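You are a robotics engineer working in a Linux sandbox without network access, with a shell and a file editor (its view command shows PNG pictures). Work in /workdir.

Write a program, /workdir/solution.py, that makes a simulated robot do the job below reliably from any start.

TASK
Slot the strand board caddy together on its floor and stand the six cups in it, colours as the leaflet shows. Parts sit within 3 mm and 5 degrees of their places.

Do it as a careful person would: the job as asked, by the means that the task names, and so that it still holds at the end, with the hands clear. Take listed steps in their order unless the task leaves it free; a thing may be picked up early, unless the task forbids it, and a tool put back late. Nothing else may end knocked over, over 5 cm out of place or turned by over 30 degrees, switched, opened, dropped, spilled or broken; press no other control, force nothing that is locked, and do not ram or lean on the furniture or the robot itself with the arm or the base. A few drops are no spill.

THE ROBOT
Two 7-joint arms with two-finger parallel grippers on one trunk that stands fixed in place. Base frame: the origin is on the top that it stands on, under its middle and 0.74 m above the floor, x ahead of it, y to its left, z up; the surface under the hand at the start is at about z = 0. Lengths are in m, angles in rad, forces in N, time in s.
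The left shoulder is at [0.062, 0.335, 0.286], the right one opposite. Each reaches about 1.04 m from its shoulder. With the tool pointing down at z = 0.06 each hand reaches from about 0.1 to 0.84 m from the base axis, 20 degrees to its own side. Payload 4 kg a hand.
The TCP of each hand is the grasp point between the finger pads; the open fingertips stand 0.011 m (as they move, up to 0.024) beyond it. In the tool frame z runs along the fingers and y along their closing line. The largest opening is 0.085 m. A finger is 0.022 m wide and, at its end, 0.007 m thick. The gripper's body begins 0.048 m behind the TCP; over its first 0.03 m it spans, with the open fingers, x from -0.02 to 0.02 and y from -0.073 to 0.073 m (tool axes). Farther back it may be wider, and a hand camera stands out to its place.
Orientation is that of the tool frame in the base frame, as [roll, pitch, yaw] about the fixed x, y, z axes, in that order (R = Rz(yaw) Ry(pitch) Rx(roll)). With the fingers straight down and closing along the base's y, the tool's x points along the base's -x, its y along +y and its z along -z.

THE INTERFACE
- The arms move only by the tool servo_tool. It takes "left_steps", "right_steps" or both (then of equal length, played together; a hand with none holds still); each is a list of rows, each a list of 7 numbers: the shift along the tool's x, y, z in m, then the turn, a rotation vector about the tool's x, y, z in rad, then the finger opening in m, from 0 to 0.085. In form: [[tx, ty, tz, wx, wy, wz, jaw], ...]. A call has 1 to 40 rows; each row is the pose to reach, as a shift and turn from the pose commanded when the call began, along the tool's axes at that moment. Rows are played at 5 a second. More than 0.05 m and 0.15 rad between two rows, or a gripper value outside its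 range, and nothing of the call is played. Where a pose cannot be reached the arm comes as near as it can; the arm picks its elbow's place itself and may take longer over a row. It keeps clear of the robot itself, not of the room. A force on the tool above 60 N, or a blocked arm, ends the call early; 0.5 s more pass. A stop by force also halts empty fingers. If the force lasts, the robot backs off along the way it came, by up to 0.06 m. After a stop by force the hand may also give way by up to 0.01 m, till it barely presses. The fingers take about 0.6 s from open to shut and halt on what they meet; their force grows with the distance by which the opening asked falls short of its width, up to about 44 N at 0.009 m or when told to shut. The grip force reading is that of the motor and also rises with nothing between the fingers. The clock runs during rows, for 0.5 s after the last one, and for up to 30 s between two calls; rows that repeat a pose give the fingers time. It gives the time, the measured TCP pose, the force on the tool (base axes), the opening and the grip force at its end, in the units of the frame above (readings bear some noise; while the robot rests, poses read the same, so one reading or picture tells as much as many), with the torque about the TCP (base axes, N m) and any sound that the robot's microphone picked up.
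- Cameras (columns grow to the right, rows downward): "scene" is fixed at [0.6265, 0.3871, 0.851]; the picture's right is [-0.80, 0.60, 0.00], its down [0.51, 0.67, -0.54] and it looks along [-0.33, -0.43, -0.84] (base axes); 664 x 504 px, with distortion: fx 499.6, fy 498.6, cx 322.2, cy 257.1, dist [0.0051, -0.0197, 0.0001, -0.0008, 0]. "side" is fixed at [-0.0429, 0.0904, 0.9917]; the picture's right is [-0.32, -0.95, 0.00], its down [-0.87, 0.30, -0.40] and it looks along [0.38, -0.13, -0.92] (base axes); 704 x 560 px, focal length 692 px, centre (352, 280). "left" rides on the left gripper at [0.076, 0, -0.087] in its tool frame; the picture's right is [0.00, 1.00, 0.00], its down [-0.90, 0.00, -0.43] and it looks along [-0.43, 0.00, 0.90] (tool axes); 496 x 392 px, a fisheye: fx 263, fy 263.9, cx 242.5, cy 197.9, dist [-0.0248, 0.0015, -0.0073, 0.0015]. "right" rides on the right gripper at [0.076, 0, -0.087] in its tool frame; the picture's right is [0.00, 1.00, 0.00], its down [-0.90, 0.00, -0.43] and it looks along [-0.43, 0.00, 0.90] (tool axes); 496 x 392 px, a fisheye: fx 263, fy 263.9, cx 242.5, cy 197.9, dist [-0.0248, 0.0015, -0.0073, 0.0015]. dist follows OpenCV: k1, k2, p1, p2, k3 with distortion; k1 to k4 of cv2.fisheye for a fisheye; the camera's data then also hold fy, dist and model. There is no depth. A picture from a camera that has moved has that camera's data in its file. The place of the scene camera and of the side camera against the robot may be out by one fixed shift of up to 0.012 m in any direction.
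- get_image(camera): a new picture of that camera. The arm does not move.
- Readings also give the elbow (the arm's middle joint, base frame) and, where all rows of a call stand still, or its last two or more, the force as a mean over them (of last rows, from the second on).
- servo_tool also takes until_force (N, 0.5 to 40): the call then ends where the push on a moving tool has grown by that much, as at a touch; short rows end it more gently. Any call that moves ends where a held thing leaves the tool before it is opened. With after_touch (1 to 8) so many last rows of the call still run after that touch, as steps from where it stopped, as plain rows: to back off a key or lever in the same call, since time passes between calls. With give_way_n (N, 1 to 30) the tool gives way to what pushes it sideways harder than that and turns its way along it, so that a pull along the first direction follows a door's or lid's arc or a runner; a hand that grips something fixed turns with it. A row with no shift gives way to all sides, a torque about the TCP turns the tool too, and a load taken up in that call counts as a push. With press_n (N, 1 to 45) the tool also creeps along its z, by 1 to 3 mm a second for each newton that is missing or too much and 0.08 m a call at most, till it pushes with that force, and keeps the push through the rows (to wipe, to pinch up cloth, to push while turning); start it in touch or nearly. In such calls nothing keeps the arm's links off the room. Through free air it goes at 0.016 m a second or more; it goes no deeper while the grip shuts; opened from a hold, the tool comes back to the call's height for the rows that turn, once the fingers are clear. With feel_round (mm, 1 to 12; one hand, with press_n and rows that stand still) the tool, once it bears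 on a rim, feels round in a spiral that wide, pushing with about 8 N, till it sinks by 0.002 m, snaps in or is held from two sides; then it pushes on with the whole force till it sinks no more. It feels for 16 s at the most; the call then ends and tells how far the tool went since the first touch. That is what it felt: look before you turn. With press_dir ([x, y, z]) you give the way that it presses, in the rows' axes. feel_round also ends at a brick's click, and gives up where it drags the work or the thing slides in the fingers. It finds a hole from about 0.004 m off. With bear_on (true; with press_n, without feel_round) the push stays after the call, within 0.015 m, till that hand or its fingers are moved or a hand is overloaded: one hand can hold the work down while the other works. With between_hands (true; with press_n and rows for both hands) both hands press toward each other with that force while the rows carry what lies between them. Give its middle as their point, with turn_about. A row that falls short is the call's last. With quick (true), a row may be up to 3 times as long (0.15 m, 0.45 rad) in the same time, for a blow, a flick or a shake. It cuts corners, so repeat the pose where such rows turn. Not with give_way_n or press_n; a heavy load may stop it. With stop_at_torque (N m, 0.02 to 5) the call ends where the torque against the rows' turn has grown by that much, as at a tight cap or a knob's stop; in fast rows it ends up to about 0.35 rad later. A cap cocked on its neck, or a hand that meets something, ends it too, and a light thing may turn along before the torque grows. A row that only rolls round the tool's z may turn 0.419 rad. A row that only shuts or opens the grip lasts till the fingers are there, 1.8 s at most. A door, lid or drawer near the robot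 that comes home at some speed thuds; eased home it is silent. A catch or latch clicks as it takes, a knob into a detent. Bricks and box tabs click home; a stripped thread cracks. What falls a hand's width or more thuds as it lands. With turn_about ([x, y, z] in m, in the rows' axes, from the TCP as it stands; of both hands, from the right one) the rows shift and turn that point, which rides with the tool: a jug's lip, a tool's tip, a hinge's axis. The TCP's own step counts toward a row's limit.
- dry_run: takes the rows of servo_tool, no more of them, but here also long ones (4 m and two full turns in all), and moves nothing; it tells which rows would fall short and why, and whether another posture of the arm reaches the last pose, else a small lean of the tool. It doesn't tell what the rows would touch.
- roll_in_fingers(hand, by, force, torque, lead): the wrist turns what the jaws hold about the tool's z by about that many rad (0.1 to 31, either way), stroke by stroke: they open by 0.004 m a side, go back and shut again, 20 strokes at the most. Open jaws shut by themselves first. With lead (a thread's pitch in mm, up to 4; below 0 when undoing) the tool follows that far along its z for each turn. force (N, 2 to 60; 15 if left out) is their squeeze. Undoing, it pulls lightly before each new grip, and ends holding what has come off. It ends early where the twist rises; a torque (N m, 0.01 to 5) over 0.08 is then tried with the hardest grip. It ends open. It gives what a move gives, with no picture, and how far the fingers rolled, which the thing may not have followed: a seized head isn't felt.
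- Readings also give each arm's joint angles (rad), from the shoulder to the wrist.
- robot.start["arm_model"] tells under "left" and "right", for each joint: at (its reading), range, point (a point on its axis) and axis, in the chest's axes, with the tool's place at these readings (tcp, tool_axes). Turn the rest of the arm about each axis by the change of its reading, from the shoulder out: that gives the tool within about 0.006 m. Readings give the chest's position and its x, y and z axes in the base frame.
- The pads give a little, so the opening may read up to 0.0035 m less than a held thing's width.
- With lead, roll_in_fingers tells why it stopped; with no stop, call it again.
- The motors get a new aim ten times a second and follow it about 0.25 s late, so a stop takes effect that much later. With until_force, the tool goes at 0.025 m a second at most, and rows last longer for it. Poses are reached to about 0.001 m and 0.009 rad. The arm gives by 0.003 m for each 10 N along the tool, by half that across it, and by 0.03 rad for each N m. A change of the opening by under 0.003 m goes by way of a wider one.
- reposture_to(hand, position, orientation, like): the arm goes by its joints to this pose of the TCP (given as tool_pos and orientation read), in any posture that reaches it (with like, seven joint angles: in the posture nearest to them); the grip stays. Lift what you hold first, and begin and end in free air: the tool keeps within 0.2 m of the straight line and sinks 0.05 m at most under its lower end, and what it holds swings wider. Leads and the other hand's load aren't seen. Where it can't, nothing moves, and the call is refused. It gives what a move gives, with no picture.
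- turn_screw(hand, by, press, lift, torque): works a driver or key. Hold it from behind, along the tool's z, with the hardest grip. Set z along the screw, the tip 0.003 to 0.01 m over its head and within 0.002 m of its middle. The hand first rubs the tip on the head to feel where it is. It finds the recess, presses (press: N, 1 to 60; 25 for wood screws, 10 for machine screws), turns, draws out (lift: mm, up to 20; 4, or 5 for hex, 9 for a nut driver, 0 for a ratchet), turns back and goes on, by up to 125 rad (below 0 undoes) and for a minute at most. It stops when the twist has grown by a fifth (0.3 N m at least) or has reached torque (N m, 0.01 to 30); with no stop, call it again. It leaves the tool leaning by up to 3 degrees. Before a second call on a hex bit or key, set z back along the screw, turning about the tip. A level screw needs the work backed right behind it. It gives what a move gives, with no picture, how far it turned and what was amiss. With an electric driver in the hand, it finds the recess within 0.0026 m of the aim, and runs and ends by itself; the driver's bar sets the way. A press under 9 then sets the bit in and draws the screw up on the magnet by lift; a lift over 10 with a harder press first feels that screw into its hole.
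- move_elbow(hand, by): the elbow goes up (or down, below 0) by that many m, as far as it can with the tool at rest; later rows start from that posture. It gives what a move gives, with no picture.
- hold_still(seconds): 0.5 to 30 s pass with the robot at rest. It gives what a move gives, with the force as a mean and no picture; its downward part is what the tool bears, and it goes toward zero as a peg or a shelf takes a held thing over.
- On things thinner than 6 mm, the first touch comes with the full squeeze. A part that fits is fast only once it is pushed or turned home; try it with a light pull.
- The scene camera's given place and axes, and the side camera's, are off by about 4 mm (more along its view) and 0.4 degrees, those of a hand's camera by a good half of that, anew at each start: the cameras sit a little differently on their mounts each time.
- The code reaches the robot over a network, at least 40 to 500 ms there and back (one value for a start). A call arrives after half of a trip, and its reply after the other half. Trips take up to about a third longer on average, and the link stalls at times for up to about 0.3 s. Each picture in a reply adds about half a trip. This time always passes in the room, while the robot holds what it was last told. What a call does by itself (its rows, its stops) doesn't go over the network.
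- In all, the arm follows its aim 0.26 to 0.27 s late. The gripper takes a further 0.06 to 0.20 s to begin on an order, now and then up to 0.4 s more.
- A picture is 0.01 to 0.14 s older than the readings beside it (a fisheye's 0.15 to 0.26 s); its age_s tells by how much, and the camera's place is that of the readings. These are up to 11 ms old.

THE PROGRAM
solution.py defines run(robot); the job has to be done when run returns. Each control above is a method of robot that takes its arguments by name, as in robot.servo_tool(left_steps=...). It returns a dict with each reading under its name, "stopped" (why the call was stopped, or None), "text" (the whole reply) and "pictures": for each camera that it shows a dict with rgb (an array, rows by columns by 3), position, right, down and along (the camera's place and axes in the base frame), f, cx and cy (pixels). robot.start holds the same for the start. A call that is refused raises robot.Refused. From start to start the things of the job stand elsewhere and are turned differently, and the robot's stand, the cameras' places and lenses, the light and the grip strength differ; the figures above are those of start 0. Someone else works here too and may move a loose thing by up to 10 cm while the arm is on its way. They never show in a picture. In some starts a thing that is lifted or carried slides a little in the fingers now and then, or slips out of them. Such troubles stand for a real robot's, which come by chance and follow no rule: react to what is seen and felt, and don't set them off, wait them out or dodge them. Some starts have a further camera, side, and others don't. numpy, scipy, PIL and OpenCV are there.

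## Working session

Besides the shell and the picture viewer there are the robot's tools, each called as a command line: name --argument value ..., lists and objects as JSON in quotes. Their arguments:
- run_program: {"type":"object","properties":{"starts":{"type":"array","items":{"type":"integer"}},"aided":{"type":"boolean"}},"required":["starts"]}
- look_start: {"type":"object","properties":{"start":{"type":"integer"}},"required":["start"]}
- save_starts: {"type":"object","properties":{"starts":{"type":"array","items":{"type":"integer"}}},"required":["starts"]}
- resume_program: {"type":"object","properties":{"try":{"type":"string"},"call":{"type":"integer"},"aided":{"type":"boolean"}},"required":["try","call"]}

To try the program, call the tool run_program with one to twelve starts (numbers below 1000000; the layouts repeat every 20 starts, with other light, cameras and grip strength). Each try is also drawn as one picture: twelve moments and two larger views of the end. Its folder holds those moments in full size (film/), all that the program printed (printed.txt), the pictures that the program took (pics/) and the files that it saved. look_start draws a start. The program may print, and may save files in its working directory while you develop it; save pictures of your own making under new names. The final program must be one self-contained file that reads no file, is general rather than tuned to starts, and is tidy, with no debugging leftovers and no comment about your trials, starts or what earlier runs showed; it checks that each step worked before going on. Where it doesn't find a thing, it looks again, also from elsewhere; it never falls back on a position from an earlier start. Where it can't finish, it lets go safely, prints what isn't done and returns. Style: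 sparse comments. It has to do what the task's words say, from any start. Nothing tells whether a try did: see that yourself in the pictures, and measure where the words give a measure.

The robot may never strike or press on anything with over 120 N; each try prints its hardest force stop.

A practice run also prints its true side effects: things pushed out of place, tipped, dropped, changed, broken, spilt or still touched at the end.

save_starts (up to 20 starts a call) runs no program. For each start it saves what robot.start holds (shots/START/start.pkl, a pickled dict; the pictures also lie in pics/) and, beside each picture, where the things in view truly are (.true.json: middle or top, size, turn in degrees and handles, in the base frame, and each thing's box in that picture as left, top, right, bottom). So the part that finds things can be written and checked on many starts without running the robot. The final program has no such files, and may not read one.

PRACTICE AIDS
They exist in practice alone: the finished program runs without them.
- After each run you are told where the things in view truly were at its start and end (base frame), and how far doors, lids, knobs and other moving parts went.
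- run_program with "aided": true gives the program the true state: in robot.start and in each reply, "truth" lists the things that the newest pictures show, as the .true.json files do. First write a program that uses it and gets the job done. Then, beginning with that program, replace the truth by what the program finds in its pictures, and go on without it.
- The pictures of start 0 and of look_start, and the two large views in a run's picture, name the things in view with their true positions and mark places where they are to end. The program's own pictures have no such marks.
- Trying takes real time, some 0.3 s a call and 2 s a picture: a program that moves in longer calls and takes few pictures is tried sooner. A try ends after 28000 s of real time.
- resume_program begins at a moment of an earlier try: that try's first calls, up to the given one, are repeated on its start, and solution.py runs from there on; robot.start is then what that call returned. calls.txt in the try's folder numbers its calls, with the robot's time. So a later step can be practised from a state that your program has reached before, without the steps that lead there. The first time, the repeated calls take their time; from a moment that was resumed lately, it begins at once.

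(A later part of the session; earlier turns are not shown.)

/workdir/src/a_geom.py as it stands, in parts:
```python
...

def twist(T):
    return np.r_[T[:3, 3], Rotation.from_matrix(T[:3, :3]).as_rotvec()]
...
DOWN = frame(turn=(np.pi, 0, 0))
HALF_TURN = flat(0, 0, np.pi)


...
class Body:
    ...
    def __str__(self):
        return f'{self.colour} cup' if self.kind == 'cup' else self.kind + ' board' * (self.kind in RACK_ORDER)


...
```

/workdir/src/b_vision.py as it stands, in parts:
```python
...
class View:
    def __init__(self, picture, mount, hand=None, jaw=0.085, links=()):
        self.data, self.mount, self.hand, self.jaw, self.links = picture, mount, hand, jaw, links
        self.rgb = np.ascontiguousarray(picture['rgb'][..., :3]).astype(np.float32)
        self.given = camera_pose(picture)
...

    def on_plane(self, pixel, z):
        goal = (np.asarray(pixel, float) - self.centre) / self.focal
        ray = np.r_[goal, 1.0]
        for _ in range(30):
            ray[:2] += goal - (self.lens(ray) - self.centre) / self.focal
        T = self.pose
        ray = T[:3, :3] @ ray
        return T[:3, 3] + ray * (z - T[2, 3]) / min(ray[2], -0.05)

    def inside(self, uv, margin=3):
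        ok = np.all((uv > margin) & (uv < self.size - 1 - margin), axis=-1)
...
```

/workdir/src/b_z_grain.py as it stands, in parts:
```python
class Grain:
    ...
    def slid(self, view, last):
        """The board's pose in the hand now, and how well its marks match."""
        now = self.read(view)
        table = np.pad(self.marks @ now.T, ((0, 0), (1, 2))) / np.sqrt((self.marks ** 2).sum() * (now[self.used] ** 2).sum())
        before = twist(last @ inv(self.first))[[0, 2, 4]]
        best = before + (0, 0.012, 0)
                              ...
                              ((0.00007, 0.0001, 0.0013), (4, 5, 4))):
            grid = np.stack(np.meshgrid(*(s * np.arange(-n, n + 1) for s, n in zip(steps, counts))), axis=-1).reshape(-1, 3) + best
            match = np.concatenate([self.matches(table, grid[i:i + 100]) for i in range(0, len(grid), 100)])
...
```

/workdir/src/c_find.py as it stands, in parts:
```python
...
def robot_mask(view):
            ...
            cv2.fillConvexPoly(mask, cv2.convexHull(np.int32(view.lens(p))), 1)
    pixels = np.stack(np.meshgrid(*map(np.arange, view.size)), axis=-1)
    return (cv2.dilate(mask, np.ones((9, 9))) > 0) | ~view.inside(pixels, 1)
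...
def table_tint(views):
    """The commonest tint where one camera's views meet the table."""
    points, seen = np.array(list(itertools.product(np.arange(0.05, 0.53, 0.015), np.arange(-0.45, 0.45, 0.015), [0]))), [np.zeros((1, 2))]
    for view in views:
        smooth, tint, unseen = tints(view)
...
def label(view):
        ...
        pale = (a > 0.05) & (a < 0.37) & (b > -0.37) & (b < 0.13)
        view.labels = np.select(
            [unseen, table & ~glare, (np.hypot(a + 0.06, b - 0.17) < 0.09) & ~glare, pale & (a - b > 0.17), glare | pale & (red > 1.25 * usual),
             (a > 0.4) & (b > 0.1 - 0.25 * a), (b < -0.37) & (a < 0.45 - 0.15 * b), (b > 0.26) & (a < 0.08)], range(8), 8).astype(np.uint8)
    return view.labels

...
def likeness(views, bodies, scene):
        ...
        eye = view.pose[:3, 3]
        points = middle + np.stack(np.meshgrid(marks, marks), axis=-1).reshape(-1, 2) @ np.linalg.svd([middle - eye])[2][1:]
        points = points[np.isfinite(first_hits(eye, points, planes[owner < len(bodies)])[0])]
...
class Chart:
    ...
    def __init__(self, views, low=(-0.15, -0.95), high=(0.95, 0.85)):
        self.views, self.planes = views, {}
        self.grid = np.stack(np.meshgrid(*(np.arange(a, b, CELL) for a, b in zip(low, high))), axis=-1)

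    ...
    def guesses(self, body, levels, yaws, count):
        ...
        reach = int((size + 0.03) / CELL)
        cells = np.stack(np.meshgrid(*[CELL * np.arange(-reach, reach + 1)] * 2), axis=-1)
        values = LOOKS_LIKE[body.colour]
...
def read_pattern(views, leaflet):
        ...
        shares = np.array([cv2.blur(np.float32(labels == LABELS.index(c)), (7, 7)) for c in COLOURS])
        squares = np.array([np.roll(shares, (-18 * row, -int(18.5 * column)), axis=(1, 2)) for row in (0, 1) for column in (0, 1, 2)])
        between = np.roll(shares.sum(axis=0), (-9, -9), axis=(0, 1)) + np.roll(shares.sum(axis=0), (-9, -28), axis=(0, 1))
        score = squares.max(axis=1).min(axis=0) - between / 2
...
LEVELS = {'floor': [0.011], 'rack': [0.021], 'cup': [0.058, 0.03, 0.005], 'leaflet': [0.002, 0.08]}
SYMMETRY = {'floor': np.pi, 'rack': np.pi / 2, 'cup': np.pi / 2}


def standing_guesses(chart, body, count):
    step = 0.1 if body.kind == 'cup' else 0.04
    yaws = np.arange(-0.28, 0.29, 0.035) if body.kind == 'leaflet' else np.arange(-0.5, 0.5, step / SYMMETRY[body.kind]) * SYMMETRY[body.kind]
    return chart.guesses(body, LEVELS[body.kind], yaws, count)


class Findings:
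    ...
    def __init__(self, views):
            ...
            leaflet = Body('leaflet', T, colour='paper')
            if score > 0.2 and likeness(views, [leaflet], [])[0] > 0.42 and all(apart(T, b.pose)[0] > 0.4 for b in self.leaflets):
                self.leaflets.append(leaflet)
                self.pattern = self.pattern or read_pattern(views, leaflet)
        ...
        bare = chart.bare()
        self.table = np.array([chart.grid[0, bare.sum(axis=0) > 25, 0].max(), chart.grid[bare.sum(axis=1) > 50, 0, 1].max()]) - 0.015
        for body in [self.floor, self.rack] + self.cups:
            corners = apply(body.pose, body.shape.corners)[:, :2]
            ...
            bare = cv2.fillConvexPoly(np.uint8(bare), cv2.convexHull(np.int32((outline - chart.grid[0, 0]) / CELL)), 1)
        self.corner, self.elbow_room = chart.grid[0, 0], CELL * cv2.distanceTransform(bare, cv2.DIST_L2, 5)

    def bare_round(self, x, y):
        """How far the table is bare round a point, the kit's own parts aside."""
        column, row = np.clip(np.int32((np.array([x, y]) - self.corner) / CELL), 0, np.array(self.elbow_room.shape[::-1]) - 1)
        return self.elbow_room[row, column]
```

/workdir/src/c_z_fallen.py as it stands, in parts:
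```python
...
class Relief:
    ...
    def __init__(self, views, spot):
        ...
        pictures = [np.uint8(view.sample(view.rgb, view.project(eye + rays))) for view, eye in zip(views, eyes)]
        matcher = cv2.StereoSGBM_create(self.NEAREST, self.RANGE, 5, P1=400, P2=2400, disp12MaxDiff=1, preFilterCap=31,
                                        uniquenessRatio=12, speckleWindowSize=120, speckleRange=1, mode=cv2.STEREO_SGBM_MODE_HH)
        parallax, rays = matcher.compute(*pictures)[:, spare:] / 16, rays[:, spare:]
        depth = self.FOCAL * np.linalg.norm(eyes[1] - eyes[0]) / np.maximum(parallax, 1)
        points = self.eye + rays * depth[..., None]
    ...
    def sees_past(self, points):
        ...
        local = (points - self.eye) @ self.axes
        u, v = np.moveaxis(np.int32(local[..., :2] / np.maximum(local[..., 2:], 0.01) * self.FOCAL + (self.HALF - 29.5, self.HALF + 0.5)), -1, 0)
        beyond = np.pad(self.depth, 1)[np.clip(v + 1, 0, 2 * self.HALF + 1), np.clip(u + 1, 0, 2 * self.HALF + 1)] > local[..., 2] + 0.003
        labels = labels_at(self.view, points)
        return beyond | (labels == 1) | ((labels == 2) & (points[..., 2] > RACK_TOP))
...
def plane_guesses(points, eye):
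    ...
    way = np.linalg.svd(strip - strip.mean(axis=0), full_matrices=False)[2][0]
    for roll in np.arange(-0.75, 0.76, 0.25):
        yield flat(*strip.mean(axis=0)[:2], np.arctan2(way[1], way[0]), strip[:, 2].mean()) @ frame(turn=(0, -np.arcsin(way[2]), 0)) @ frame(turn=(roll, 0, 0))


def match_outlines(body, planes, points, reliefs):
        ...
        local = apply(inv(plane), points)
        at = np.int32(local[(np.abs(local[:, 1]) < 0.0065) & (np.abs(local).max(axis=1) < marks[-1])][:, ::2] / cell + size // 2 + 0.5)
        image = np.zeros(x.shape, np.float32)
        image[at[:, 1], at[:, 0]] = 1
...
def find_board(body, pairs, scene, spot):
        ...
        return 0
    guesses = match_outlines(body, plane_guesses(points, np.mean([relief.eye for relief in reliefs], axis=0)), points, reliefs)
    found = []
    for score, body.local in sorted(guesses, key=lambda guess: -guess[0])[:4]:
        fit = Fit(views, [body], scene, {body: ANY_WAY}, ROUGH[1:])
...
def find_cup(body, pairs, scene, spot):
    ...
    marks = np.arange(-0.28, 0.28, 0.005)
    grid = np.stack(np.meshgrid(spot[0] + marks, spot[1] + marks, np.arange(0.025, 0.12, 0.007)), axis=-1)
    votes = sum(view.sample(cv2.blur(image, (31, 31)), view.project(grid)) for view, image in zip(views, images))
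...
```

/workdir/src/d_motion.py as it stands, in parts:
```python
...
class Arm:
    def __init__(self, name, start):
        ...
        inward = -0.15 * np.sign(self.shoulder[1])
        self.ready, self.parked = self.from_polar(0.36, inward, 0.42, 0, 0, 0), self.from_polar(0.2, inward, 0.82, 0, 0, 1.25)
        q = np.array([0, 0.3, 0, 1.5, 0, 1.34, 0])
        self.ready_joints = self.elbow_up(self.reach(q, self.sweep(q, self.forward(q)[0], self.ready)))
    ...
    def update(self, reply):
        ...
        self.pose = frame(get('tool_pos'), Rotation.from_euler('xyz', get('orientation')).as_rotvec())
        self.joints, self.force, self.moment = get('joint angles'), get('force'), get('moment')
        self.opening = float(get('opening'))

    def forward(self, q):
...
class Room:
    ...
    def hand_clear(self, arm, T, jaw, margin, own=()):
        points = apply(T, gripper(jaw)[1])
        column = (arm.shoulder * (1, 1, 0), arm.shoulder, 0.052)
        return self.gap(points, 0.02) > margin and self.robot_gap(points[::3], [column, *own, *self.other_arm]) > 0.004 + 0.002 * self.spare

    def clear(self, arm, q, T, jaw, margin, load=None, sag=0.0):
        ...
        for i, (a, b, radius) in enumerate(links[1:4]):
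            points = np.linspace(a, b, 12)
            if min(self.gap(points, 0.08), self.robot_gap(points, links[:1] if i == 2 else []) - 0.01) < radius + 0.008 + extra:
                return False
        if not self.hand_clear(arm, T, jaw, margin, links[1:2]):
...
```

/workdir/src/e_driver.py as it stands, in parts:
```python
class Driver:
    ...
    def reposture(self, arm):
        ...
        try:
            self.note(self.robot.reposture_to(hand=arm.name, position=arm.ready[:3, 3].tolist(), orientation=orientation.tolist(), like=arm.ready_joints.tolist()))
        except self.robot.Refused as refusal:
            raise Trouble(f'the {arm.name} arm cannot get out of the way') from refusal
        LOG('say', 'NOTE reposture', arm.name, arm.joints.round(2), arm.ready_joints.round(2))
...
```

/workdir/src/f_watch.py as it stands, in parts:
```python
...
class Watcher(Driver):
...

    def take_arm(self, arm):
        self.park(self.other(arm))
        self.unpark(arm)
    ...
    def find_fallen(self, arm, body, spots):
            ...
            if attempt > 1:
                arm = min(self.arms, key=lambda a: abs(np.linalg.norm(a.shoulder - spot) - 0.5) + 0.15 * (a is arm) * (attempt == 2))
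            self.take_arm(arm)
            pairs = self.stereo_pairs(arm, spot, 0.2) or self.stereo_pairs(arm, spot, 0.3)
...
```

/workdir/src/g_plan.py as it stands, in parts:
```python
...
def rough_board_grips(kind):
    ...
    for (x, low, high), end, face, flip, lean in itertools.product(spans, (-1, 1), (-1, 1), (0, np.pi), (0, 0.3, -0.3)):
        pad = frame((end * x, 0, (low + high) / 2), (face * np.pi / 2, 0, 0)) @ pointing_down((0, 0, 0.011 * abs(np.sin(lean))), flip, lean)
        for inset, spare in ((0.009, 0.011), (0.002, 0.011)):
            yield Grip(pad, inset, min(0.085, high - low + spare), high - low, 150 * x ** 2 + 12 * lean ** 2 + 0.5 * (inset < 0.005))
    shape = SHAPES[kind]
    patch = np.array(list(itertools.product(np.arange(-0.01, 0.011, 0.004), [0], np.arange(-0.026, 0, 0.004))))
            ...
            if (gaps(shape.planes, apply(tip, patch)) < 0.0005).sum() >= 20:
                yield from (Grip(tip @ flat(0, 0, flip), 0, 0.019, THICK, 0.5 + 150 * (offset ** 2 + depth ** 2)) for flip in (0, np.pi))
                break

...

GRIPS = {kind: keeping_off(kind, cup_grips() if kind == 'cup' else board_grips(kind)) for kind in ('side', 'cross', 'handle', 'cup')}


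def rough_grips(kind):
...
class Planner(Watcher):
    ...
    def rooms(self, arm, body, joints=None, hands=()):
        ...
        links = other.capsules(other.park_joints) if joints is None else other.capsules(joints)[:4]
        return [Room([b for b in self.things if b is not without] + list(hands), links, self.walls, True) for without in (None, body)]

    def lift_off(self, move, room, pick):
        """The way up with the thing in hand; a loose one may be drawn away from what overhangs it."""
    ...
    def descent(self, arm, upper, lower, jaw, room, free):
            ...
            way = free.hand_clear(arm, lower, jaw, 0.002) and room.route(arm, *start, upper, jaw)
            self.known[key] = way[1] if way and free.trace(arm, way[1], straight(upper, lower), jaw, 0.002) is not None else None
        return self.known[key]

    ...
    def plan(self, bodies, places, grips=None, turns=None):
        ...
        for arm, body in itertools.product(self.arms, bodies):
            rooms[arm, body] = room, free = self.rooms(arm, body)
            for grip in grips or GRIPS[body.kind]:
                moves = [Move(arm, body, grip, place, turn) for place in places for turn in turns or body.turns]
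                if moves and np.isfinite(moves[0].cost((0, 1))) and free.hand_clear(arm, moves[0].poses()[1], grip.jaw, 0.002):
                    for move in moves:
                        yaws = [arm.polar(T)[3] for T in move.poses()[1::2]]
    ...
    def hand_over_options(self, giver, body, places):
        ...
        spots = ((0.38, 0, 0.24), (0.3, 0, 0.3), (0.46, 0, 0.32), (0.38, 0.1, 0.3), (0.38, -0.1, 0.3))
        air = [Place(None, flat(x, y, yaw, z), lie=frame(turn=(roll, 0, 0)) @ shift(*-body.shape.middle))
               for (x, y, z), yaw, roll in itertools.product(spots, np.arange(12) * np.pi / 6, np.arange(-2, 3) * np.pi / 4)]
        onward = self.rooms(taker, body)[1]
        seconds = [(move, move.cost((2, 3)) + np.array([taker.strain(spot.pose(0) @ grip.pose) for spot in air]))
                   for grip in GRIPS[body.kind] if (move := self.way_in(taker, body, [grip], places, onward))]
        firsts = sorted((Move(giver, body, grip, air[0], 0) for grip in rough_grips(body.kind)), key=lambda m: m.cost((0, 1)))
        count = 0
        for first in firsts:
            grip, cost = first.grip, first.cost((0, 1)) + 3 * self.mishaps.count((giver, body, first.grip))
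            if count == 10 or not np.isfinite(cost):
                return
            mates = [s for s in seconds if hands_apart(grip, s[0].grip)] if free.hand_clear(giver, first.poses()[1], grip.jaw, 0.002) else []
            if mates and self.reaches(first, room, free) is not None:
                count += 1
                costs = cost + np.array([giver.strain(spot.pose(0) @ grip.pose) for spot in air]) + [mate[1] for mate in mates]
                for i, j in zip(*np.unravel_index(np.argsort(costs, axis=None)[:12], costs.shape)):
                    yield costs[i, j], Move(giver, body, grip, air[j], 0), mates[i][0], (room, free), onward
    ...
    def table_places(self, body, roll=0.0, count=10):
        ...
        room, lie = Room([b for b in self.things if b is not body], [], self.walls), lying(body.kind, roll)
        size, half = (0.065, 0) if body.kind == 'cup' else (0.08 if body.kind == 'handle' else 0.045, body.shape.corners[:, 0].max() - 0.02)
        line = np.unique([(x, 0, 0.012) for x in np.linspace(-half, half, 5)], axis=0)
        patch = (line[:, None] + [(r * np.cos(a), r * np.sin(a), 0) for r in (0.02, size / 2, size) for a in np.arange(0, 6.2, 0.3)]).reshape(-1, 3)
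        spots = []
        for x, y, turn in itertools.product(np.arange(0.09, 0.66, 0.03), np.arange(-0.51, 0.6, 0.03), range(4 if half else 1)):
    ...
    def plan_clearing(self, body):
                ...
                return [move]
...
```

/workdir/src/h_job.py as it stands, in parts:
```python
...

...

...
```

```bash
cd /workdir && cat > tidy1.py <<'E'
def patch(name,*pairs):
    p='src/'+name; s=open(p).read()
    for old,new in pairs:
        assert s.count(old)==1,(name,old,s.count(old))
        s=s.replace(old,new)
    open(p,'w').write(s)
patch('a_geom.py',("HALF_TURN = flat(0, 0, np.pi)\n",""),
("""def twist(T):""","""def lattice(*marks):
    return np.stack(np.meshgrid(*marks), axis=-1)


def twist(T):"""))
patch('b_vision.py',
("""        self.data, self.mount, self.hand, self.jaw, self.links = picture, mount, hand, jaw, links
""","""        self.mount, self.hand, self.jaw, self.links = mount, hand, jaw, links
        self.data = picture  # LOG
"""),
("""    def on_plane(self, pixel, z):
        goal = (np.asarray(pixel, float) - self.centre) / self.focal
        ray = np.r_[goal, 1.0]
        for _ in range(30):
            ray[:2] += goal - (self.lens(ray) - self.centre) / self.focal
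        T = self.pose
        ray = T[:3, :3] @ ray
        return T[:3, 3] + ray * (z - T[2, 3]) / min(ray[2], -0.05)

""",""))
patch('b_z_grain.py',
("""        now = self.read(view)
        table = np.pad(self.marks @ now.T, ((0, 0), (1, 2))) / np.sqrt((self.marks ** 2).sum() * (now[self.used] ** 2).sum())
""","""        now = self.read(view)
        table = np.pad(self.marks @ now.T, ((0, 0), (1, 2))) / (np.linalg.norm(self.marks) * np.linalg.norm(now[self.used]))
"""),
("np.stack(np.meshgrid(*(s * np.arange(-n, n + 1) for s, n in zip(steps, counts))), axis=-1).reshape(-1, 3) + best","lattice(*(s * np.arange(-n, n + 1) for s, n in zip(steps, counts))).reshape(-1, 3) + best"))
patch('c_find.py',
("np.stack(np.meshgrid(*map(np.arange, view.size)), axis=-1)","lattice(*map(np.arange, view.size))"),
("np.stack(np.meshgrid(marks, marks), axis=-1)","lattice(marks, marks)"),
("np.stack(np.meshgrid(*(np.arange(a, b, CELL) for a, b in zip(low, high))), axis=-1)","lattice(*(np.arange(a, b, CELL) for a, b in zip(low, high)))"),
("np.stack(np.meshgrid(*[CELL * np.arange(-reach, reach + 1)] * 2), axis=-1)","lattice(*[CELL * np.arange(-reach, reach + 1)] * 2)"),
("""    points, seen = np.array(list(itertools.product(np.arange(0.05, 0.53, 0.015), np.arange(-0.45, 0.45, 0.015), [0]))), [np.zeros((1, 2))]
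""","""    points = np.array(list(itertools.product(np.arange(0.05, 0.53, 0.015), np.arange(-0.45, 0.45, 0.015), [0])))
    seen = [np.zeros((1, 2))]
"""),
("""        view.labels = np.select(
            [unseen, table & ~glare, (np.hypot(a + 0.06, b - 0.17) < 0.09) & ~glare, pale & (a - b > 0.17), glare | pale & (red > 1.25 * usual),
             (a > 0.4) & (b > 0.1 - 0.25 * a), (b < -0.37) & (a < 0.45 - 0.15 * b), (b > 0.26) & (a < 0.08)], range(8), 8).astype(np.uint8)
""","""        tests = dict(unseen=unseen, table=table & ~glare, rack=(np.hypot(a + 0.06, b - 0.17) < 0.09) & ~glare,
                     wood=pale & (a - b > 0.17), white=glare | pale & (red > 1.25 * usual),
                     red=(a > 0.4) & (b > 0.1 - 0.25 * a), yellow=(b < -0.37) & (a < 0.45 - 0.15 * b),
                     blue=(b > 0.26) & (a < 0.08))
        view.labels = np.uint8(np.select([tests[name] for name in LABELS[:-1]], range(len(tests)), len(tests)))
"""),
("""        squares = np.array([np.roll(shares, (-18 * row, -int(18.5 * column)), axis=(1, 2)) for row in (0, 1) for column in (0, 1, 2)])
""","""        squares = np.array([np.roll(shares, (-row, -column), axis=(1, 2)) for row in (0, 18) for column in (0, 18, 37)])
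"""),
("""    step = 0.1 if body.kind == 'cup' else 0.04
    yaws = np.arange(-0.28, 0.29, 0.035) if body.kind == 'leaflet' else np.arange(-0.5, 0.5, step / SYMMETRY[body.kind]) * SYMMETRY[body.kind]
    return chart.guesses(body, LEVELS[body.kind], yaws, count)
""","""    return chart.guesses(body, LEVELS[body.kind], YAWS[body.kind], count)
"""),
("""SYMMETRY = {'floor': np.pi, 'rack': np.pi / 2, 'cup': np.pi / 2}
""","""YAWS = {'floor': np.arange(-np.pi / 2, np.pi / 2, 0.04), 'rack': np.arange(-np.pi / 4, np.pi / 4, 0.04),
        'cup': np.arange(-np.pi / 4, np.pi / 4, 0.1), 'leaflet': np.arange(-0.28, 0.29, 0.035)}
"""),
("""            if score > 0.2 and likeness(views, [leaflet], [])[0] > 0.42 and all(apart(T, b.pose)[0] > 0.4 for b in self.leaflets):
""","""            new = all(apart(T, b.pose)[0] > 0.4 for b in self.leaflets)
            if new and score > 0.2 and likeness(views, [leaflet], [])[0] > 0.42:
"""),
("""        self.table = np.array([chart.grid[0, bare.sum(axis=0) > 25, 0].max(), chart.grid[bare.sum(axis=1) > 50, 0, 1].max()]) - 0.015
""","""        ahead, left = chart.grid[0, bare.sum(axis=0) > 25, 0], chart.grid[bare.sum(axis=1) > 50, 0, 1]
        self.table = np.array([ahead.max(), left.max()]) - 0.015
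"""),
("self.corner, self.elbow_room = chart","self.corner, self.clearance = chart"),
("""        column, row = np.clip(np.int32((np.array([x, y]) - self.corner) / CELL), 0, np.array(self.elbow_room.shape[::-1]) - 1)
        return self.elbow_room[row, column]
""","""        cell = np.int32((np.array([x, y]) - self.corner) / CELL)[::-1]
        return self.clearance[tuple(np.clip(cell, 0, np.array(self.clearance.shape) - 1))]
"""))
patch('c_z_fallen.py',
("""        matcher = cv2.StereoSGBM_create(self.NEAREST, self.RANGE, 5, P1=400, P2=2400, disp12MaxDiff=1, preFilterCap=31,
                                        uniquenessRatio=12, speckleWindowSize=120, speckleRange=1, mode=cv2.STEREO_SGBM_MODE_HH)
""","""        matcher = cv2.StereoSGBM_create(self.NEAREST, self.RANGE, 5, P1=400, P2=2400, disp12MaxDiff=1, preFilterCap=31,
                                        uniquenessRatio=12, speckleWindowSize=120, speckleRange=1,
                                        mode=cv2.STEREO_SGBM_MODE_HH)
"""),
("""        u, v = np.moveaxis(np.int32(local[..., :2] / np.maximum(local[..., 2:], 0.01) * self.FOCAL + (self.HALF - 29.5, self.HALF + 0.5)), -1, 0)
        beyond = np.pad(self.depth, 1)[np.clip(v + 1, 0, 2 * self.HALF + 1), np.clip(u + 1, 0, 2 * self.HALF + 1)] > local[..., 2] + 0.003
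""","""        pixels = local[..., :2] / np.maximum(local[..., 2:], 0.01) * self.FOCAL + (self.HALF - 29.5, self.HALF + 0.5)
        u, v = np.moveaxis(np.clip(np.int32(pixels) + 1, 0, 2 * self.HALF + 1), -1, 0)
        beyond = np.pad(self.depth, 1)[v, u] > local[..., 2] + 0.003
"""),
("""    for roll in np.arange(-0.75, 0.76, 0.25):
        yield flat(*strip.mean(axis=0)[:2], np.arctan2(way[1], way[0]), strip[:, 2].mean()) @ frame(turn=(0, -np.arcsin(way[2]), 0)) @ frame(turn=(roll, 0, 0))
""","""    line = frame(strip.mean(axis=0), (0, 0, np.arctan2(way[1], way[0]))) @ frame(turn=(0, -np.arcsin(way[2]), 0))
    for roll in np.arange(-0.75, 0.76, 0.25):
        yield line @ frame(turn=(roll, 0, 0))
"""),
("""        at = np.int32(local[(np.abs(local[:, 1]) < 0.0065) & (np.abs(local).max(axis=1) < marks[-1])][:, ::2] / cell + size // 2 + 0.5)
""","""        within = (np.abs(local[:, 1]) < 0.0065) & (np.abs(local).max(axis=1) < marks[-1])
        at = np.int32(local[within, ::2] / cell + size // 2 + 0.5)
"""),
("""    guesses = match_outlines(body, plane_guesses(points, np.mean([relief.eye for relief in reliefs], axis=0)), points, reliefs)
    found = []
""","""    planes = plane_guesses(points, np.mean([relief.eye for relief in reliefs], axis=0))
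    guesses, found = match_outlines(body, planes, points, reliefs), []
"""),
("np.stack(np.meshgrid(spot[0] + marks, spot[1] + marks, np.arange(0.025, 0.12, 0.007)), axis=-1)","lattice(spot[0] + marks, spot[1] + marks, np.arange(0.025, 0.12, 0.007))"))
patch('d_motion.py',
("""        self.ready, self.parked = self.from_polar(0.36, inward, 0.42, 0, 0, 0), self.from_polar(0.2, inward, 0.82, 0, 0, 1.25)
""","""        self.ready = self.from_polar(0.36, inward, 0.42, 0, 0, 0)
        self.parked = self.from_polar(0.2, inward, 0.82, 0, 0, 1.25)
"""),
("""        self.joints, self.force, self.moment = get('joint angles'), get('force'), get('moment')
        self.opening = float(get('opening'))
""","""        self.joints, self.opening = get('joint angles'), float(get('opening'))
        self.force, self.moment = get('force'), get('moment')  # LOG
"""),
("""        column = (arm.shoulder * (1, 1, 0), arm.shoulder, 0.052)
        return self.gap(points, 0.02) > margin and self.robot_gap(points[::3], [column, *own, *self.other_arm]) > 0.004 + 0.002 * self.spare
""","""        links = [(arm.shoulder * (1, 1, 0), arm.shoulder, 0.052), *own, *self.other_arm]
        return self.gap(points, 0.02) > margin and self.robot_gap(points[::3], links) > 0.004 + 0.002 * self.spare
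"""),
("""            points = np.linspace(a, b, 12)
            if min(self.gap(points, 0.08), self.robot_gap(points, links[:1] if i == 2 else []) - 0.01) < radius + 0.008 + extra:
""","""            points, own = np.linspace(a, b, 12), links[:1] if i == 2 else []
            if min(self.gap(points, 0.08), self.robot_gap(points, own) - 0.01) < radius + 0.008 + extra:
"""))
patch('e_driver.py',
("""            self.note(self.robot.reposture_to(hand=arm.name, position=arm.ready[:3, 3].tolist(), orientation=orientation.tolist(), like=arm.ready_joints.tolist()))
""","""            self.note(self.robot.reposture_to(hand=arm.name, position=arm.ready[:3, 3].tolist(),
                                              orientation=orientation.tolist(), like=arm.ready_joints.tolist()))
"""))
patch('f_watch.py',
("""                arm = min(self.arms, key=lambda a: abs(np.linalg.norm(a.shoulder - spot) - 0.5) + 0.15 * (a is arm) * (attempt == 2))
""","""                arm = self.handy_arm(spot, self.other(arm), 0.15 * (attempt == 2))
"""),
("""    def take_arm(self, arm):
""","""    def handy_arm(self, point, favoured, favour):
        return min(self.arms, key=lambda arm: abs(np.linalg.norm(arm.shoulder - point) - 0.5) - favour * (arm is favoured))

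    def take_arm(self, arm):
"""))
patch('g_plan.py',
("""        pad = frame((end * x, 0, (low + high) / 2), (face * np.pi / 2, 0, 0)) @ pointing_down((0, 0, 0.011 * abs(np.sin(lean))), flip, lean)
        for inset, spare in ((0.009, 0.011), (0.002, 0.011)):
            yield Grip(pad, inset, min(0.085, high - low + spare), high - low, 150 * x ** 2 + 12 * lean ** 2 + 0.5 * (inset < 0.005))
""","""        spot = frame((end * x, 0, (low + high) / 2), (face * np.pi / 2, 0, 0))
        pad = spot @ pointing_down((0, 0, 0.011 * abs(np.sin(lean))), flip, lean)
        for inset, cost in ((0.009, 0), (0.002, 0.5)):
            yield Grip(pad, inset, min(0.085, high - low + 0.011), high - low, 150 * x ** 2 + 12 * lean ** 2 + cost)
"""),
("""                yield from (Grip(tip @ flat(0, 0, flip), 0, 0.019, THICK, 0.5 + 150 * (offset ** 2 + depth ** 2)) for flip in (0, np.pi))
""","""                cost = 0.5 + 150 * (offset ** 2 + depth ** 2)
                yield from (Grip(tip @ flat(0, 0, flip), 0, 0.019, THICK, cost) for flip in (0, np.pi))
"""),
("""GRIPS = {kind: keeping_off(kind, cup_grips() if kind == 'cup' else board_grips(kind)) for kind in ('side', 'cross', 'handle', 'cup')}
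""","""GRIPS = {kind: keeping_off(kind, cup_grips() if kind == 'cup' else board_grips(kind))
         for kind in ('side', 'cross', 'handle', 'cup')}
"""),
("""        return [Room([b for b in self.things if b is not without] + list(hands), links, self.walls, True) for without in (None, body)]
""","""        return [Room([b for b in self.things if b is not without] + list(hands), links, self.walls, True)
                for without in (None, body)]
"""),
("""            self.known[key] = way[1] if way and free.trace(arm, way[1], straight(upper, lower), jaw, 0.002) is not None else None
""","""            clear = way and free.trace(arm, way[1], straight(upper, lower), jaw, 0.002) is not None
            self.known[key] = way[1] if clear else None
"""),
("""            rooms[arm, body] = room, free = self.rooms(arm, body)
""","""            rooms[arm, body] = self.rooms(arm, body)
"""),
("""                if moves and np.isfinite(moves[0].cost((0, 1))) and free.hand_clear(arm, moves[0].poses()[1], grip.jaw, 0.002):
""","""                in_reach = moves and np.isfinite(moves[0].cost((0, 1)))
                if in_reach and rooms[arm, body][1].hand_clear(arm, moves[0].poses()[1], grip.jaw, 0.002):
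"""),
("""        air = [Place(None, flat(x, y, yaw, z), lie=frame(turn=(roll, 0, 0)) @ shift(*-body.shape.middle))
               for (x, y, z), yaw, roll in itertools.product(spots, np.arange(12) * np.pi / 6, np.arange(-2, 3) * np.pi / 4)]
""","""        air = [Place(None, flat(x, y, yaw, z), lie=frame(turn=(roll, 0, 0)) @ shift(*-body.shape.middle))
               for x, y, z in spots for yaw in np.arange(12) * np.pi / 6 for roll in np.arange(-2, 3) * np.pi / 4]
"""),
("""        firsts = sorted((Move(giver, body, grip, air[0], 0) for grip in rough_grips(body.kind)), key=lambda m: m.cost((0, 1)))
        count = 0
        for first in firsts:
""","""        firsts, count = [Move(giver, body, grip, air[0], 0) for grip in rough_grips(body.kind)], 0
        for first in sorted(firsts, key=lambda move: move.cost((0, 1))):
"""),
("""            mates = [s for s in seconds if hands_apart(grip, s[0].grip)] if free.hand_clear(giver, first.poses()[1], grip.jaw, 0.002) else []
""","""            if not free.hand_clear(giver, first.poses()[1], grip.jaw, 0.002):
                continue
            mates = [second for second in seconds if hands_apart(grip, second[0].grip)]
"""),
("""                costs = cost + np.array([giver.strain(spot.pose(0) @ grip.pose) for spot in air]) + [mate[1] for mate in mates]
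""","""                strains = np.array([giver.strain(spot.pose(0) @ grip.pose) for spot in air])
                costs = cost + strains + [mate[1] for mate in mates]
"""),
("""        size, half = (0.065, 0) if body.kind == 'cup' else (0.08 if body.kind == 'handle' else 0.045, body.shape.corners[:, 0].max() - 0.02)
""","""        size = {'cup': 0.065, 'handle': 0.08}.get(body.kind, 0.045)
        half = 0 if body.kind == 'cup' else body.shape.corners[:, 0].max() - 0.02
"""),
("""        patch = (line[:, None] + [(r * np.cos(a), r * np.sin(a), 0) for r in (0.02, size / 2, size) for a in np.arange(0, 6.2, 0.3)]).reshape(-1, 3)
        spots = []
        for x, y, turn in itertools.product(np.arange(0.09, 0.66, 0.03), np.arange(-0.51, 0.6, 0.03), range(4 if half else 1)):
""","""        rings = [(r * np.cos(a), r * np.sin(a), 0) for r in (0.02, size / 2, size) for a in np.arange(0, 6.2, 0.3)]
        patch, turns, spots = (line[:, None] + rings).reshape(-1, 3), range(4 if half else 1), []
        for x, y, turn in itertools.product(np.arange(0.09, 0.66, 0.03), np.arange(-0.51, 0.6, 0.03), turns):
"""),
("""            spots = [spot for spot in self.table_places(body, roll) if np.linalg.norm(spot.local[:2, 3] - body.middle[:2]) > 0.05]
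""","""            spots = [s for s in self.table_places(body, roll) if np.linalg.norm(s.local[:2, 3] - body.middle[:2]) > 0.05]
"""),
("""    return all(gaps(gripper(first.jaw)[0], apply(inv(first.pose) @ second.pose @ shift(z=-d), gripper(second.jaw)[1])).min() > 0.012
               for d in (0, 0.03, 0.06))
""","""    way = [inv(first.pose) @ second.pose @ shift(z=-d) for d in (0, 0.03, 0.06)]
    return all(gaps(gripper(first.jaw)[0], apply(T, gripper(second.jaw)[1])).min() > 0.012 for T in way)
"""))
patch('h_job.py',
("""        if self.play(arm, straight(arm.aim, move.short_of_grip(0.04), 0.015), rest=3) or not self.look(arm, body.parent or body):
""","""        stopped = self.play(arm, straight(arm.aim, move.short_of_grip(0.04), 0.015), rest=3)
        if stopped or not self.look(arm, body.parent or body):
"""),
("""            height = self.height(move)
            self.play(arm, [self.goal(move, height, offset) for offset in offsets], press_n=2.5, press_dir=(-arm.aim[2, :3]).tolist())
""","""            way = [self.goal(move, self.height(move), offset) for offset in offsets]
            self.play(arm, way, press_n=2.5, press_dir=(-arm.aim[2, :3]).tolist())
"""),
("""        self.play(arm, steps(arm.aim, raised(arm.aim, max(0.004, move.place.entry + clearance - self.height(move))), 0.003), rest=2)
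""","""        lift = max(0.004, move.place.entry + clearance - self.height(move))
        self.play(arm, steps(arm.aim, raised(arm.aim, lift), 0.003), rest=2)
"""),
("""            self.play(arm, [arm.aim @ frame((x, y, -0.001)) for x, y in ((0.001, 0), (0, 0.001), (-0.001, 0), (0, -0.001), (0, 0))], rest=1)
""","""            wiggle = 0.001 * np.array([(1, 0, -1), (0, 1, -1), (-1, 0, -1), (0, -1, -1), (0, 0, -1)])
            self.play(arm, [arm.aim @ frame(step) for step in wiggle], rest=1)
"""),
("""        places = self.table_places(body, 0 if arm.grip in GRIPS[body.kind] else rolls[0]) + self.stations(body) * (arm.grain is not None)
""","""        places = self.table_places(body, 0 if arm.grip in GRIPS[body.kind] else rolls[0])
        places += self.stations(body) if arm.grain else []
"""),
("""        floor = self.floor
        self.stages = [""","""        floor, crosswise = self.floor, [flat(x * PITCH, 0, np.pi / 2) for x in (-1.5, -0.5, 0.5, 1.5)]
        self.stages = ["""),
("[Place(floor, flat(x * PITCH, 0, np.pi / 2), WALL, WALL / 2) for x in (-1.5, -0.5, 0.5, 1.5)]","[Place(floor, T, WALL, WALL / 2) for T in crosswise]"),
("""        room, outline = Room([b for b in self.things if b is not self.floor], [], self.walls), apply(self.floor.pose, self.floor.shape.skin)
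""","""        room = Room([b for b in self.things if b is not self.floor], [], self.walls)
"""),
("""            points = apply(way, outline) + (0, 0, 0.012)
            if room.gap(points, 0.02) > 0.01 and min(self.found.bare_round(*p[:2]) for p in points) > 0.01 and self.cells_in_reach(way):
""","""            points = apply(way @ self.floor.pose, self.floor.shape.skin) + (0, 0, 0.012)
            clear = min(room.gap(points, 0.02), *(self.found.bare_round(*p[:2]) for p in points)) > 0.01
            if clear and self.cells_in_reach(way):
"""),
("""                part.local, plays[part] = flat(*part.local[:2, 3], heading(part.local)), np.multiply(plays[part], (1, 1, 0, 0, 0, 1))
""","""                part.local = flat(*part.local[:2, 3], heading(part.local))
                plays[part] = np.multiply(plays[part], (1, 1, 0, 0, 0, 1))
"""),
("""        arm = min(self.arms, key=lambda a: abs(np.linalg.norm(a.shoulder - self.floor.middle) - 0.5) + 0.1 * (a is not self.active))
""","""        arm = self.handy_arm(self.floor.middle, self.active, 0.1)
"""),
("""        names = [str(Body(kind, None, colour=colour)) for kind, colour, places in self.stages for place in places if place not in good]
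""","""        names = [name_of(kind, colour) for kind, colour, places in self.stages for place in places if place not in good]
"""),
("{Body(kind, None, colour=colour)} is missing","{name_of(kind, colour)} is missing"),
("""    print('Not in place: ' + ', '.join(job.undone()) + '.' if job.undone() else 'The caddy is together and the six cups stand in it.')
""","""    undone = ', '.join(job.undone())
    print(f'Not in place: {undone}.' if undone else 'The caddy is together and the six cups stand in it.')
"""))
patch('a_geom.py',
("""        return f'{self.colour} cup' if self.kind == 'cup' else self.kind + ' board' * (self.kind in RACK_ORDER)
""","""        return name_of(self.kind, self.colour)


def name_of(kind, colour):
    return f'{colour} cup' if kind == 'cup' else kind + ' board' * (kind in RACK_ORDER)
"""))
E
cat t54.py; cat t10.py; cat fake.py; (OMP_NUM_THREADS=1 python t54.py 031 > o1.txt 2>&1; tail -5 o1.txt | cut -c1-200)
```

```text
exec(open('dv.py').read())
import re
def survey_views(f):
    out=[]; mounts={}
    for d in pickle.load(open(f,'rb')):
        key=(d['pic']['rgb'].shape,None if d['hand'] is None else tuple(np.round(d['tint'],4)))
        m=mounts.setdefault(key,Mount()); out.append(View(d['pic'],m,d['hand'],d['jaw'],d['links']))
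    return out
for f in sorted(glob.glob('runs/0%s*/survey.pkl'%sys.argv[1])):
    n=int(re.search(r'start(\d+)',f)[1]); j=truth(n%20); F=Findings(survey_views(f))
    cups=max(min(np.linalg.norm(c.middle-t.middle) for t in j.cups if t.colour==c.colour) for c in F.cups)
    print(n,F.missing,''.join(c[0] for c in F.pattern or ''),'floor',np.round(F.floor.off(j.floor.pose)*1000),'rack',np.round(np.array(apart(F.rack.pose,j.rack.pose))*1000),'cups %.0f'%(cups*1000),[np.round(b.pose[:2,3],2).tolist() for b in F.leaflets],F.table.round(2),flush=True)
exec(open('fake.py').read())
for s in map(int,sys.argv[1:]):
    print('\nstart',s,end=':'); T0[0]=time.time()
    job=make(s)
    try: job.assemble(); job.stand_back(); print(job.undone(),end=''); print(' rows',job.robot.rows,end='')
    except Trouble as e: print('  TROUBLE',e,job.active.name,job.walls.round(2))
# kinematic stand-in: checks the planning on all layouts
import sys,time,glob,os,types
exec(''.join(open(f).read() for f in sorted(glob.glob('/workdir/src/*.py')))+open('dev_tail.py').read())
def LOG(what,*a):
    if what=='say' and a[0].startswith('NOTE'): print(' [',*a,']',end='')
    if what=='say' and a[0]=='==': g=JOB[0].lastmove.grip; print(' %s%s%s%s(%.0f)'%(a[1][0].upper(),a[2].split()[0][:2],'p' if g.width<0.003 else '',('/%.1f'%np.arccos(-g.pose[2,2])).replace('/0.0',''),time.time()-T0[0]),end='',flush=True); T0[0]=time.time()
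T0=[0]
class Fake:
    class Refused(Exception): pass
    def __init__(s,start):
        s.start=start; s.state=dict(start); s.arms={n:Arm(n,start) for n in('left','right')}; s.rows=0
    def servo_tool(s,until_force=None,press_n=None,press_dir=None,**k):
        (key,rows),=k.items(); a=s.arms[key[:-6]]; base=a.aim; assert len(rows)<=40
        last=np.eye(4); s.rows+=len(rows)+3
        for r in rows:
            D=frame(r[:3],r[3:6]); d=apart(last,D); assert d[0]<0.05 and d[1]<0.15,d; last=D
            a.aim=base@D; q=a.follow(a.joints,a.aim)
            if q is None: print('     unreachable',mm(a.aim)[:3])
            else: a.joints=q
        return s.report(a,rows[-1][6] or JOB[0].lastmove.grip.width)
    def move_elbow(s,hand,by):
        a=s.arms[hand]; a.joints=a.elbow_up(a.joints); print('^',end=''); return s.report(a,s.state[hand+'_opening'])
    def report(s,a,jaw):
        n=a.name; s.state.update({n+'_tool_pos':a.aim[:3,3],n+'_orientation':Rotation.from_matrix(a.aim[:3,:3]).as_euler('xyz'),n+'_joint angles':a.joints,n+'_opening':jaw,'stopped':None})
        return dict(s.state)
_p=Job.carry_out
def carry_out(s,moves):
    s.lastmove=moves[0]; return _p(s,moves)
Job.carry_out=carry_out
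Job.measure=lambda *a:None
Job.locate=lambda *a:True
Job.latest=None
Job.glance=lambda *a,**k:None
Job.mark_held=lambda *a,**k:None
Job.look=lambda *a,**k:True
Job.view=lambda *a:None
class Fit:
    def __init__(s,*a,**k): pass
    def agreement(s,*a,**k): return 1,100
_g=Job.glide
def glide(s,arm,poses):
    poses=list(poses)
    if arm.held and poses:
        z=[apply(T@arm.held.local,arm.held.shape.corners)[:,2].min()*1000 for T in poses]; print('<%d %.0f/%.0f>'%(len(z),np.mean(z),max(z)),end='')
    _g(s,arm,poses)
Job.glide=glide
_F=Findings
def make(s):
    r=Fake(_pk.load(open(f'shots/{s}/start.pkl','rb')))
    job=Job(r); JOB[0]=job
    p='ck/found%d.pkl'%s
    if not os.path.exists(p):
        f=_F([job.as_view(n,pic) for n,pic in r.start['pictures'].items()]); _pk.dump((f.table,f.corner,f.elbow_room),open(p,'wb'))
    f=_F.__new__(_F); f.table,f.corner,f.elbow_room=_pk.load(open(p,'rb'))
    j=types.SimpleNamespace(things=[]); from_truth(j,s)
    f.floor,f.rack,f.boards,f.cups,f.missing=j.floor,j.rack,j.boards,j.cups,[]; f.leaflets=[b for b in j.things if b.kind=='leaflet']
    f.pattern=('blue','yellow','red','red','yellow','blue')
    globals()['Findings']=lambda v:f
    return job
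```

```bash
cd /workdir && export OMP_NUM_THREADS=1 && ls -d runs/*/drop*.pkl | cut -d/ -f2 | cut -d_ -f1 | uniq -c | tr '\n' ' '; R=$(ls -d runs/*/drop*.pkl | cut -d/ -f2 | cut -d_ -f1 | uniq | tail -2 | tr '\n' ' '); (python t32.py board $R > /tmp/ob.txt 2>&1; python t32.py cup $R > /tmp/oc.txt 2>&1) & python t10.py 2 12 > /tmp/op.txt 2>&1; wait; python tidy1.py && sed -i 's/elbow_room/clearance/g' fake.py && ./build.sh dev_tail.py && python strip.py && { (python t32.py board $R > /tmp/nb.txt 2>&1; python t32.py cup $R > /tmp/nc.txt 2>&1) & python t10.py 2 12 > /tmp/np.txt 2>&1; python t54.py 031 > o2.txt 2>&1; wait; }; diff o1.txt o2.txt && echo same54; for k in b c; do diff <(sed 's/ [0-9]*s$//' /tmp/o$k.txt) <(sed 's/ [0-9]*s$//' /tmp/n$k.txt) && echo same $k $(wc -l < /tmp/n$k.txt); done; diff <(sed 's/([0-9]*)//g' /tmp/op.txt) <(sed 's/([0-9]*)//g' /tmp/np.txt) && echo samep; cut -c1-300 /tmp/np.txt; tail -3 /tmp/nb.txt | cut -c1-200
```

```text
     21 015 unused ['run']
2279 lines; longer than 130: 0 longest 124
same54
same b 7
same c 14
6,9c6,9
<   File "<string>", line 2233, in assemble
<   File "<string>", line 1385, in survey
<   File "<string>", line 1345, in get_ready
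<   File "<string>", line 1350, in reposture
---
>   File "<string>", line 2260, in assemble
>   File "<string>", line 1394, in survey
>   File "<string>", line 1353, in get_ready
>   File "<string>", line 1358, in reposture

start 2:Traceback (most recent call last):
  File "/workdir/t10.py", line 5, in <module>
    try: job.assemble(); job.stand_back(); print(job.undone(),end=''); print(' rows',job.robot.rows,end='')
         ~~~~~~~~~~~~^^
  File "<string>", line 2260, in assemble
  File "<string>", line 1394, in survey
  File "<string>", line 1353, in get_ready
  File "<string>", line 1358, in reposture
AttributeError: 'Fake' object has no attribute 'reposture_to'
start4/drop036.pkl 6 1.65 handle board err [ 0.7 -0.5 -0. ] tilt 76 76 from spot 82 5s
start5/drop042.pkl 6 1.54 cross board err [-0.2  0.7 -0.2] tilt 0 0 from spot 42 4s
start7/drop054.pkl 6 1.67 handle board err [ 0.  -0.3 -0.7] tilt 90 90 from spot 57 5s
```

```bash
cd /workdir && export OMP_NUM_THREADS=1 && python - <<'E'
s=open('fake.py').read()
s=s.replace("glob.glob('/workdir/src/*.py')","glob.glob(os.environ.get('SRC','/workdir/src')+'/*.py')")
s=s.replace("    def report(s,a,jaw):","""    def reposture_to(s,hand,position,orientation,like):
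        a=s.arms[hand]; a.joints=np.array(like); a.aim=a.ready; return s.report(a,s.state[hand+'_opening'])
    def report(s,a,jaw):""")
s=s.replace("f.table,f.corner,f.clearance=_pk.load(open(p,'rb'))","f.table,f.corner,f.clearance=_pk.load(open(p,'rb')); f.elbow_room=f.clearance")
open('fake.py','w').write(s)
E
SRC=/workdir/bak/src_032 python t10.py 2 12 6 > /tmp/op.txt 2>&1 & python t10.py 2 12 6 > /tmp/np.txt 2>&1; wait; diff <(sed 's/([0-9]*)//g' /tmp/op.txt) <(sed 's/([0-9]*)//g' /tmp/np.txt) && echo samep; cut -c1-500 /tmp/np.txt; cat x6.py; grep -l "plan_retrieval\|plan_hand_over" t*.py
```

```text
samep

start 2: [ NOTE reposture right [ 0.32  0.11  0.2   1.39 -0.02  1.65  0.03] [ 0.32  0.11  0.2   1.39 -0.02  1.65  0.03] ]^ Lsi/0.2(5)<15 75/94> Lsi/0.4(1)<14 73/93> Lcr(1)<19 121/163> Lcr/0.2(1)<17 84/86> Rcr(1)<17 84/86> Rha(1)<9 65/80> Rcr(1)<17 84/86> Rha(1)<14 84/86> Rye(2)^<17 95/105> Ryep(2)<21 128/166> Rblp(3)<15 97/106> Lrep(2)^<14 95/105> Rrep/0.2(1)^<13 112/144> Lblp(2)^<16 132/166>[] rows 2923
start 12:^^ Lsi(10)^<19 79/100> [ NOTE slid [-38.    1.3  -2.    0.    0.    0. ] [ 0.1 -0.4  0.1] ] Lsi/0.2(1)<15 100/141> Lcr(1)^<11 84/86> Lcr(1)<11 84/86> Lcr/0.2(1)<10 84/86> Lha(1)<11 73/94> Lcr(1)<14 84/86> Lha(1)<15 110/144> Lyep/0.2(3)^<17 85/101> Rye(2)^<24 117/165> Rblp/0.2(3)<10 82/86> Rrep(4)<9 82/86> Rre(6)<13 50/73> Lrep(3)<18 135/165> Rblp/0.5(1)<25 117/165>[] rows 3018
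start 6: [ NOTE reposture right [ 0.32  0.11  0.2   1.38 -0.02  1.65  0.03] [ 0.32  0.11  0.2   1.38 -0.02  1.65  0.03] ]^ Lsi/0.2(6)<13 60/80> Rsi/0.4(2)^<32 100/154> Rcr(2)<16 84/86> Rcr/0.2(1)<16 84/86> Lcr(1)<17 94/123> Lha/0.2(1)^<11 73/94> Lcr(1)<16 84/86> Lha/0.2(1)<13 84/86>^ Lyep/0.2(4)^<30 103/145> Rye/0.4(3)^<15 90/101> Lblp(3)<17 134/166> Lrep/0.2(3)<27 105/165> Rrep(2)^^^<27 118/166> Rblp(2)^<21 85/105>[] rows 3056

def install_drops(job,rng):
    """dev only: open the jaws somewhere on the way"""
    job.drop=False
    glide=Job.glide
    def dropping(self,arm,poses):
        poses=list(poses)
        if not (self.drop and arm.held and len(poses)>3): return glide(self,arm,poses)
        self.drop=False
        k=int(rng.integers(0,len(poses)))
        if arm.held.kind=='cup' and rng.random()<0.75:
            poses=poses[:k+1]; glide(self,arm,poses)
            for lean in rng.permutation([0.8,-0.8]):
                goal=raised(arm.aim,0.03)@frame(turn=(0,lean,0))
                if self.travel(arm,goal): break
            poses=[arm.aim]; k=1
        poses+=poses[-1:]*7
        part=poses[:k+6]
        for a in range(0,len(part),40):
            rows=[[*map(float,twist(inv(arm.aim)@T)),float(min(0.085,arm.grip.width+0.01) if k-1<=a+i<=k+2 else 0)] for i,T in enumerate(part[a:a+40])]
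            st=self.note(self.robot.servo_tool(**{arm.name+'_steps':rows})); arm.aim=arm.pose if st else part[a:a+40][-1]
            if st: break
        LOG('say','NOTE dropped',str(arm.held),k,len(poses)-7,mm(poses[k])[:3],'now',mm(arm.pose)[:3],(st or '')[:50])
        self.note(self.robot.servo_tool(**{arm.name+'_steps':[[0.0]*7]*4}))
        self.check_holds(arm,part)
    Job.glide=dropping

_run=run
def run(robot):
    n=which_start(robot); seed=int(abs(robot.start['left_force'][0])*10+robot.start['pictures']['scene']['rgb'].sum())%100000
    rng=np.random.default_rng(seed)
    stages={int(rng.integers(0,8)),*map(int,rng.choice([1,2,3,4,5,6],2,replace=False)+100)}; count={'b':0,'c':100}; seen=set()
    put=Job.put
    def counted(self,move):
        if not hasattr(self,'drop'): install_drops(self,rng)
        key='c' if move.body.kind=='cup' else 'b'
        if (move.body,move.body.kind=='handle' and move.place.parent is self.floor) not in seen:
            seen.add((move.body,move.body.kind=='handle' and move.place.parent is self.floor))
            self.drop=count[key]+(key=='c') in stages; count[key]+=1
        put(self,move)
    Job.put=counted
    _run(robot)
t34.py
t36.py
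```

```bash
cd /workdir && cat t36.py; cat t34.py | head -20
```

```text
exec(open('fake.py').read().split('class Fit:')[0])
def LOG(*a): pass
job=restore(sys.argv[1],None); 
body=[b for b in job.things if b.astray][0]
body.local=max((body.pose @ flat(0, 0, turn) for turn in body.turns), key=lambda T: T[2, 1])
P=[Place(job.floor,shift(-PITCH,PITCH/2,0),WALL,aside=0.005)]
for i in range(3):
    t=time.time(); ms=job.plan_retrieval(body,P)
    print(' + '.join('%s w%.0f lean %.2f/%.2f -> %s'%(m.arm.name,m.grip.width*1000,np.arccos(-m.poses()[1][2,2]),np.arccos(-m.poses()[3][2,2]),m.place.parent or mm(m.place.pose(m.turn))) for m in ms),time.time()-t)
    m=ms[-1]; body.local=m.place.pose(m.turn)
    if body.local[2,2]>0.9: break
# offline: retrieval plans for the drops of run 015
exec(open('fake.py').read().split('class Fit:')[0])
import pickle
exec('def loadview'+open('dv.py').read().split('def loadview')[1].split('def rv')[0])
def LOG(*a): pass
for f in sorted(g for a in sys.argv[2:] for g in glob.glob('runs/%s*/drop*.pkl'%a)):
    d=_pk.load(open(f,'rb')); s=int(f.split('start')[1].split('/')[0])
    if (d['kind']=='cup')!=(sys.argv[1]=='cup'): continue
    vs=[loadview(f.rsplit('/',1)[0]+'/view%03d.pkl'%i) for i in d['views']]
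    job=Job(Fake(_pk.load(open(f'shots/{s%20}/start.pkl','rb')))); JOB[0]=job
    job.things=B=[Body(k,T,colour=c) for k,c,T in vs[0].things]; job.floor,job.rack=B[1:3]
    job.found=fo=Findings.__new__(Findings); fo.table,fo.corner,fo.elbow_room=_pk.load(open('ck/found%d.pkl'%(s%20),'rb')); job.walls=d['walls']
    for b in B[3:]:
        if b.kind in RACK_ORDER: b.put(b.pose,job.floor if np.linalg.norm(b.pose[:2,3]-job.floor.pose[:2,3])<0.11 else job.rack)
    body=Body(d['kind'],np.eye(4),colour=d['colour']); body.astray=True
    if not os.path.exists(f+'.pose'):
        (find_cup if d['kind']=='cup' else find_board)(body,[vs[i:i+2] for i in range(0,len(vs)-1,2)],B,d['spot']*(1,1,0)+(0,0,0.03)); _pk.dump(body.local,open(f+'.pose','wb'))
    body.local=_pk.load(open(f+'.pose','rb')); B.append(body); fl=job.floor
    if body.kind=='cup': body.local=max((body.pose @ flat(0, 0, turn) for turn in body.turns), key=lambda T: T[2, 1])
    P={'side':[Place(fl,shift(0,y,0),TAB) for y in (-PITCH,PITCH)],'cross':[Place(fl,flat(x*PITCH,0,np.pi/2),WALL,WALL/2) for x in (-1.5,-.5,.5,1.5)],'handle':[Place(fl,np.eye(4),WALL,WALL/2)],'cup':[Place(fl,shift(-PITCH,PITCH/2,0),WALL,aside=0.005)]}[body.kind]
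```

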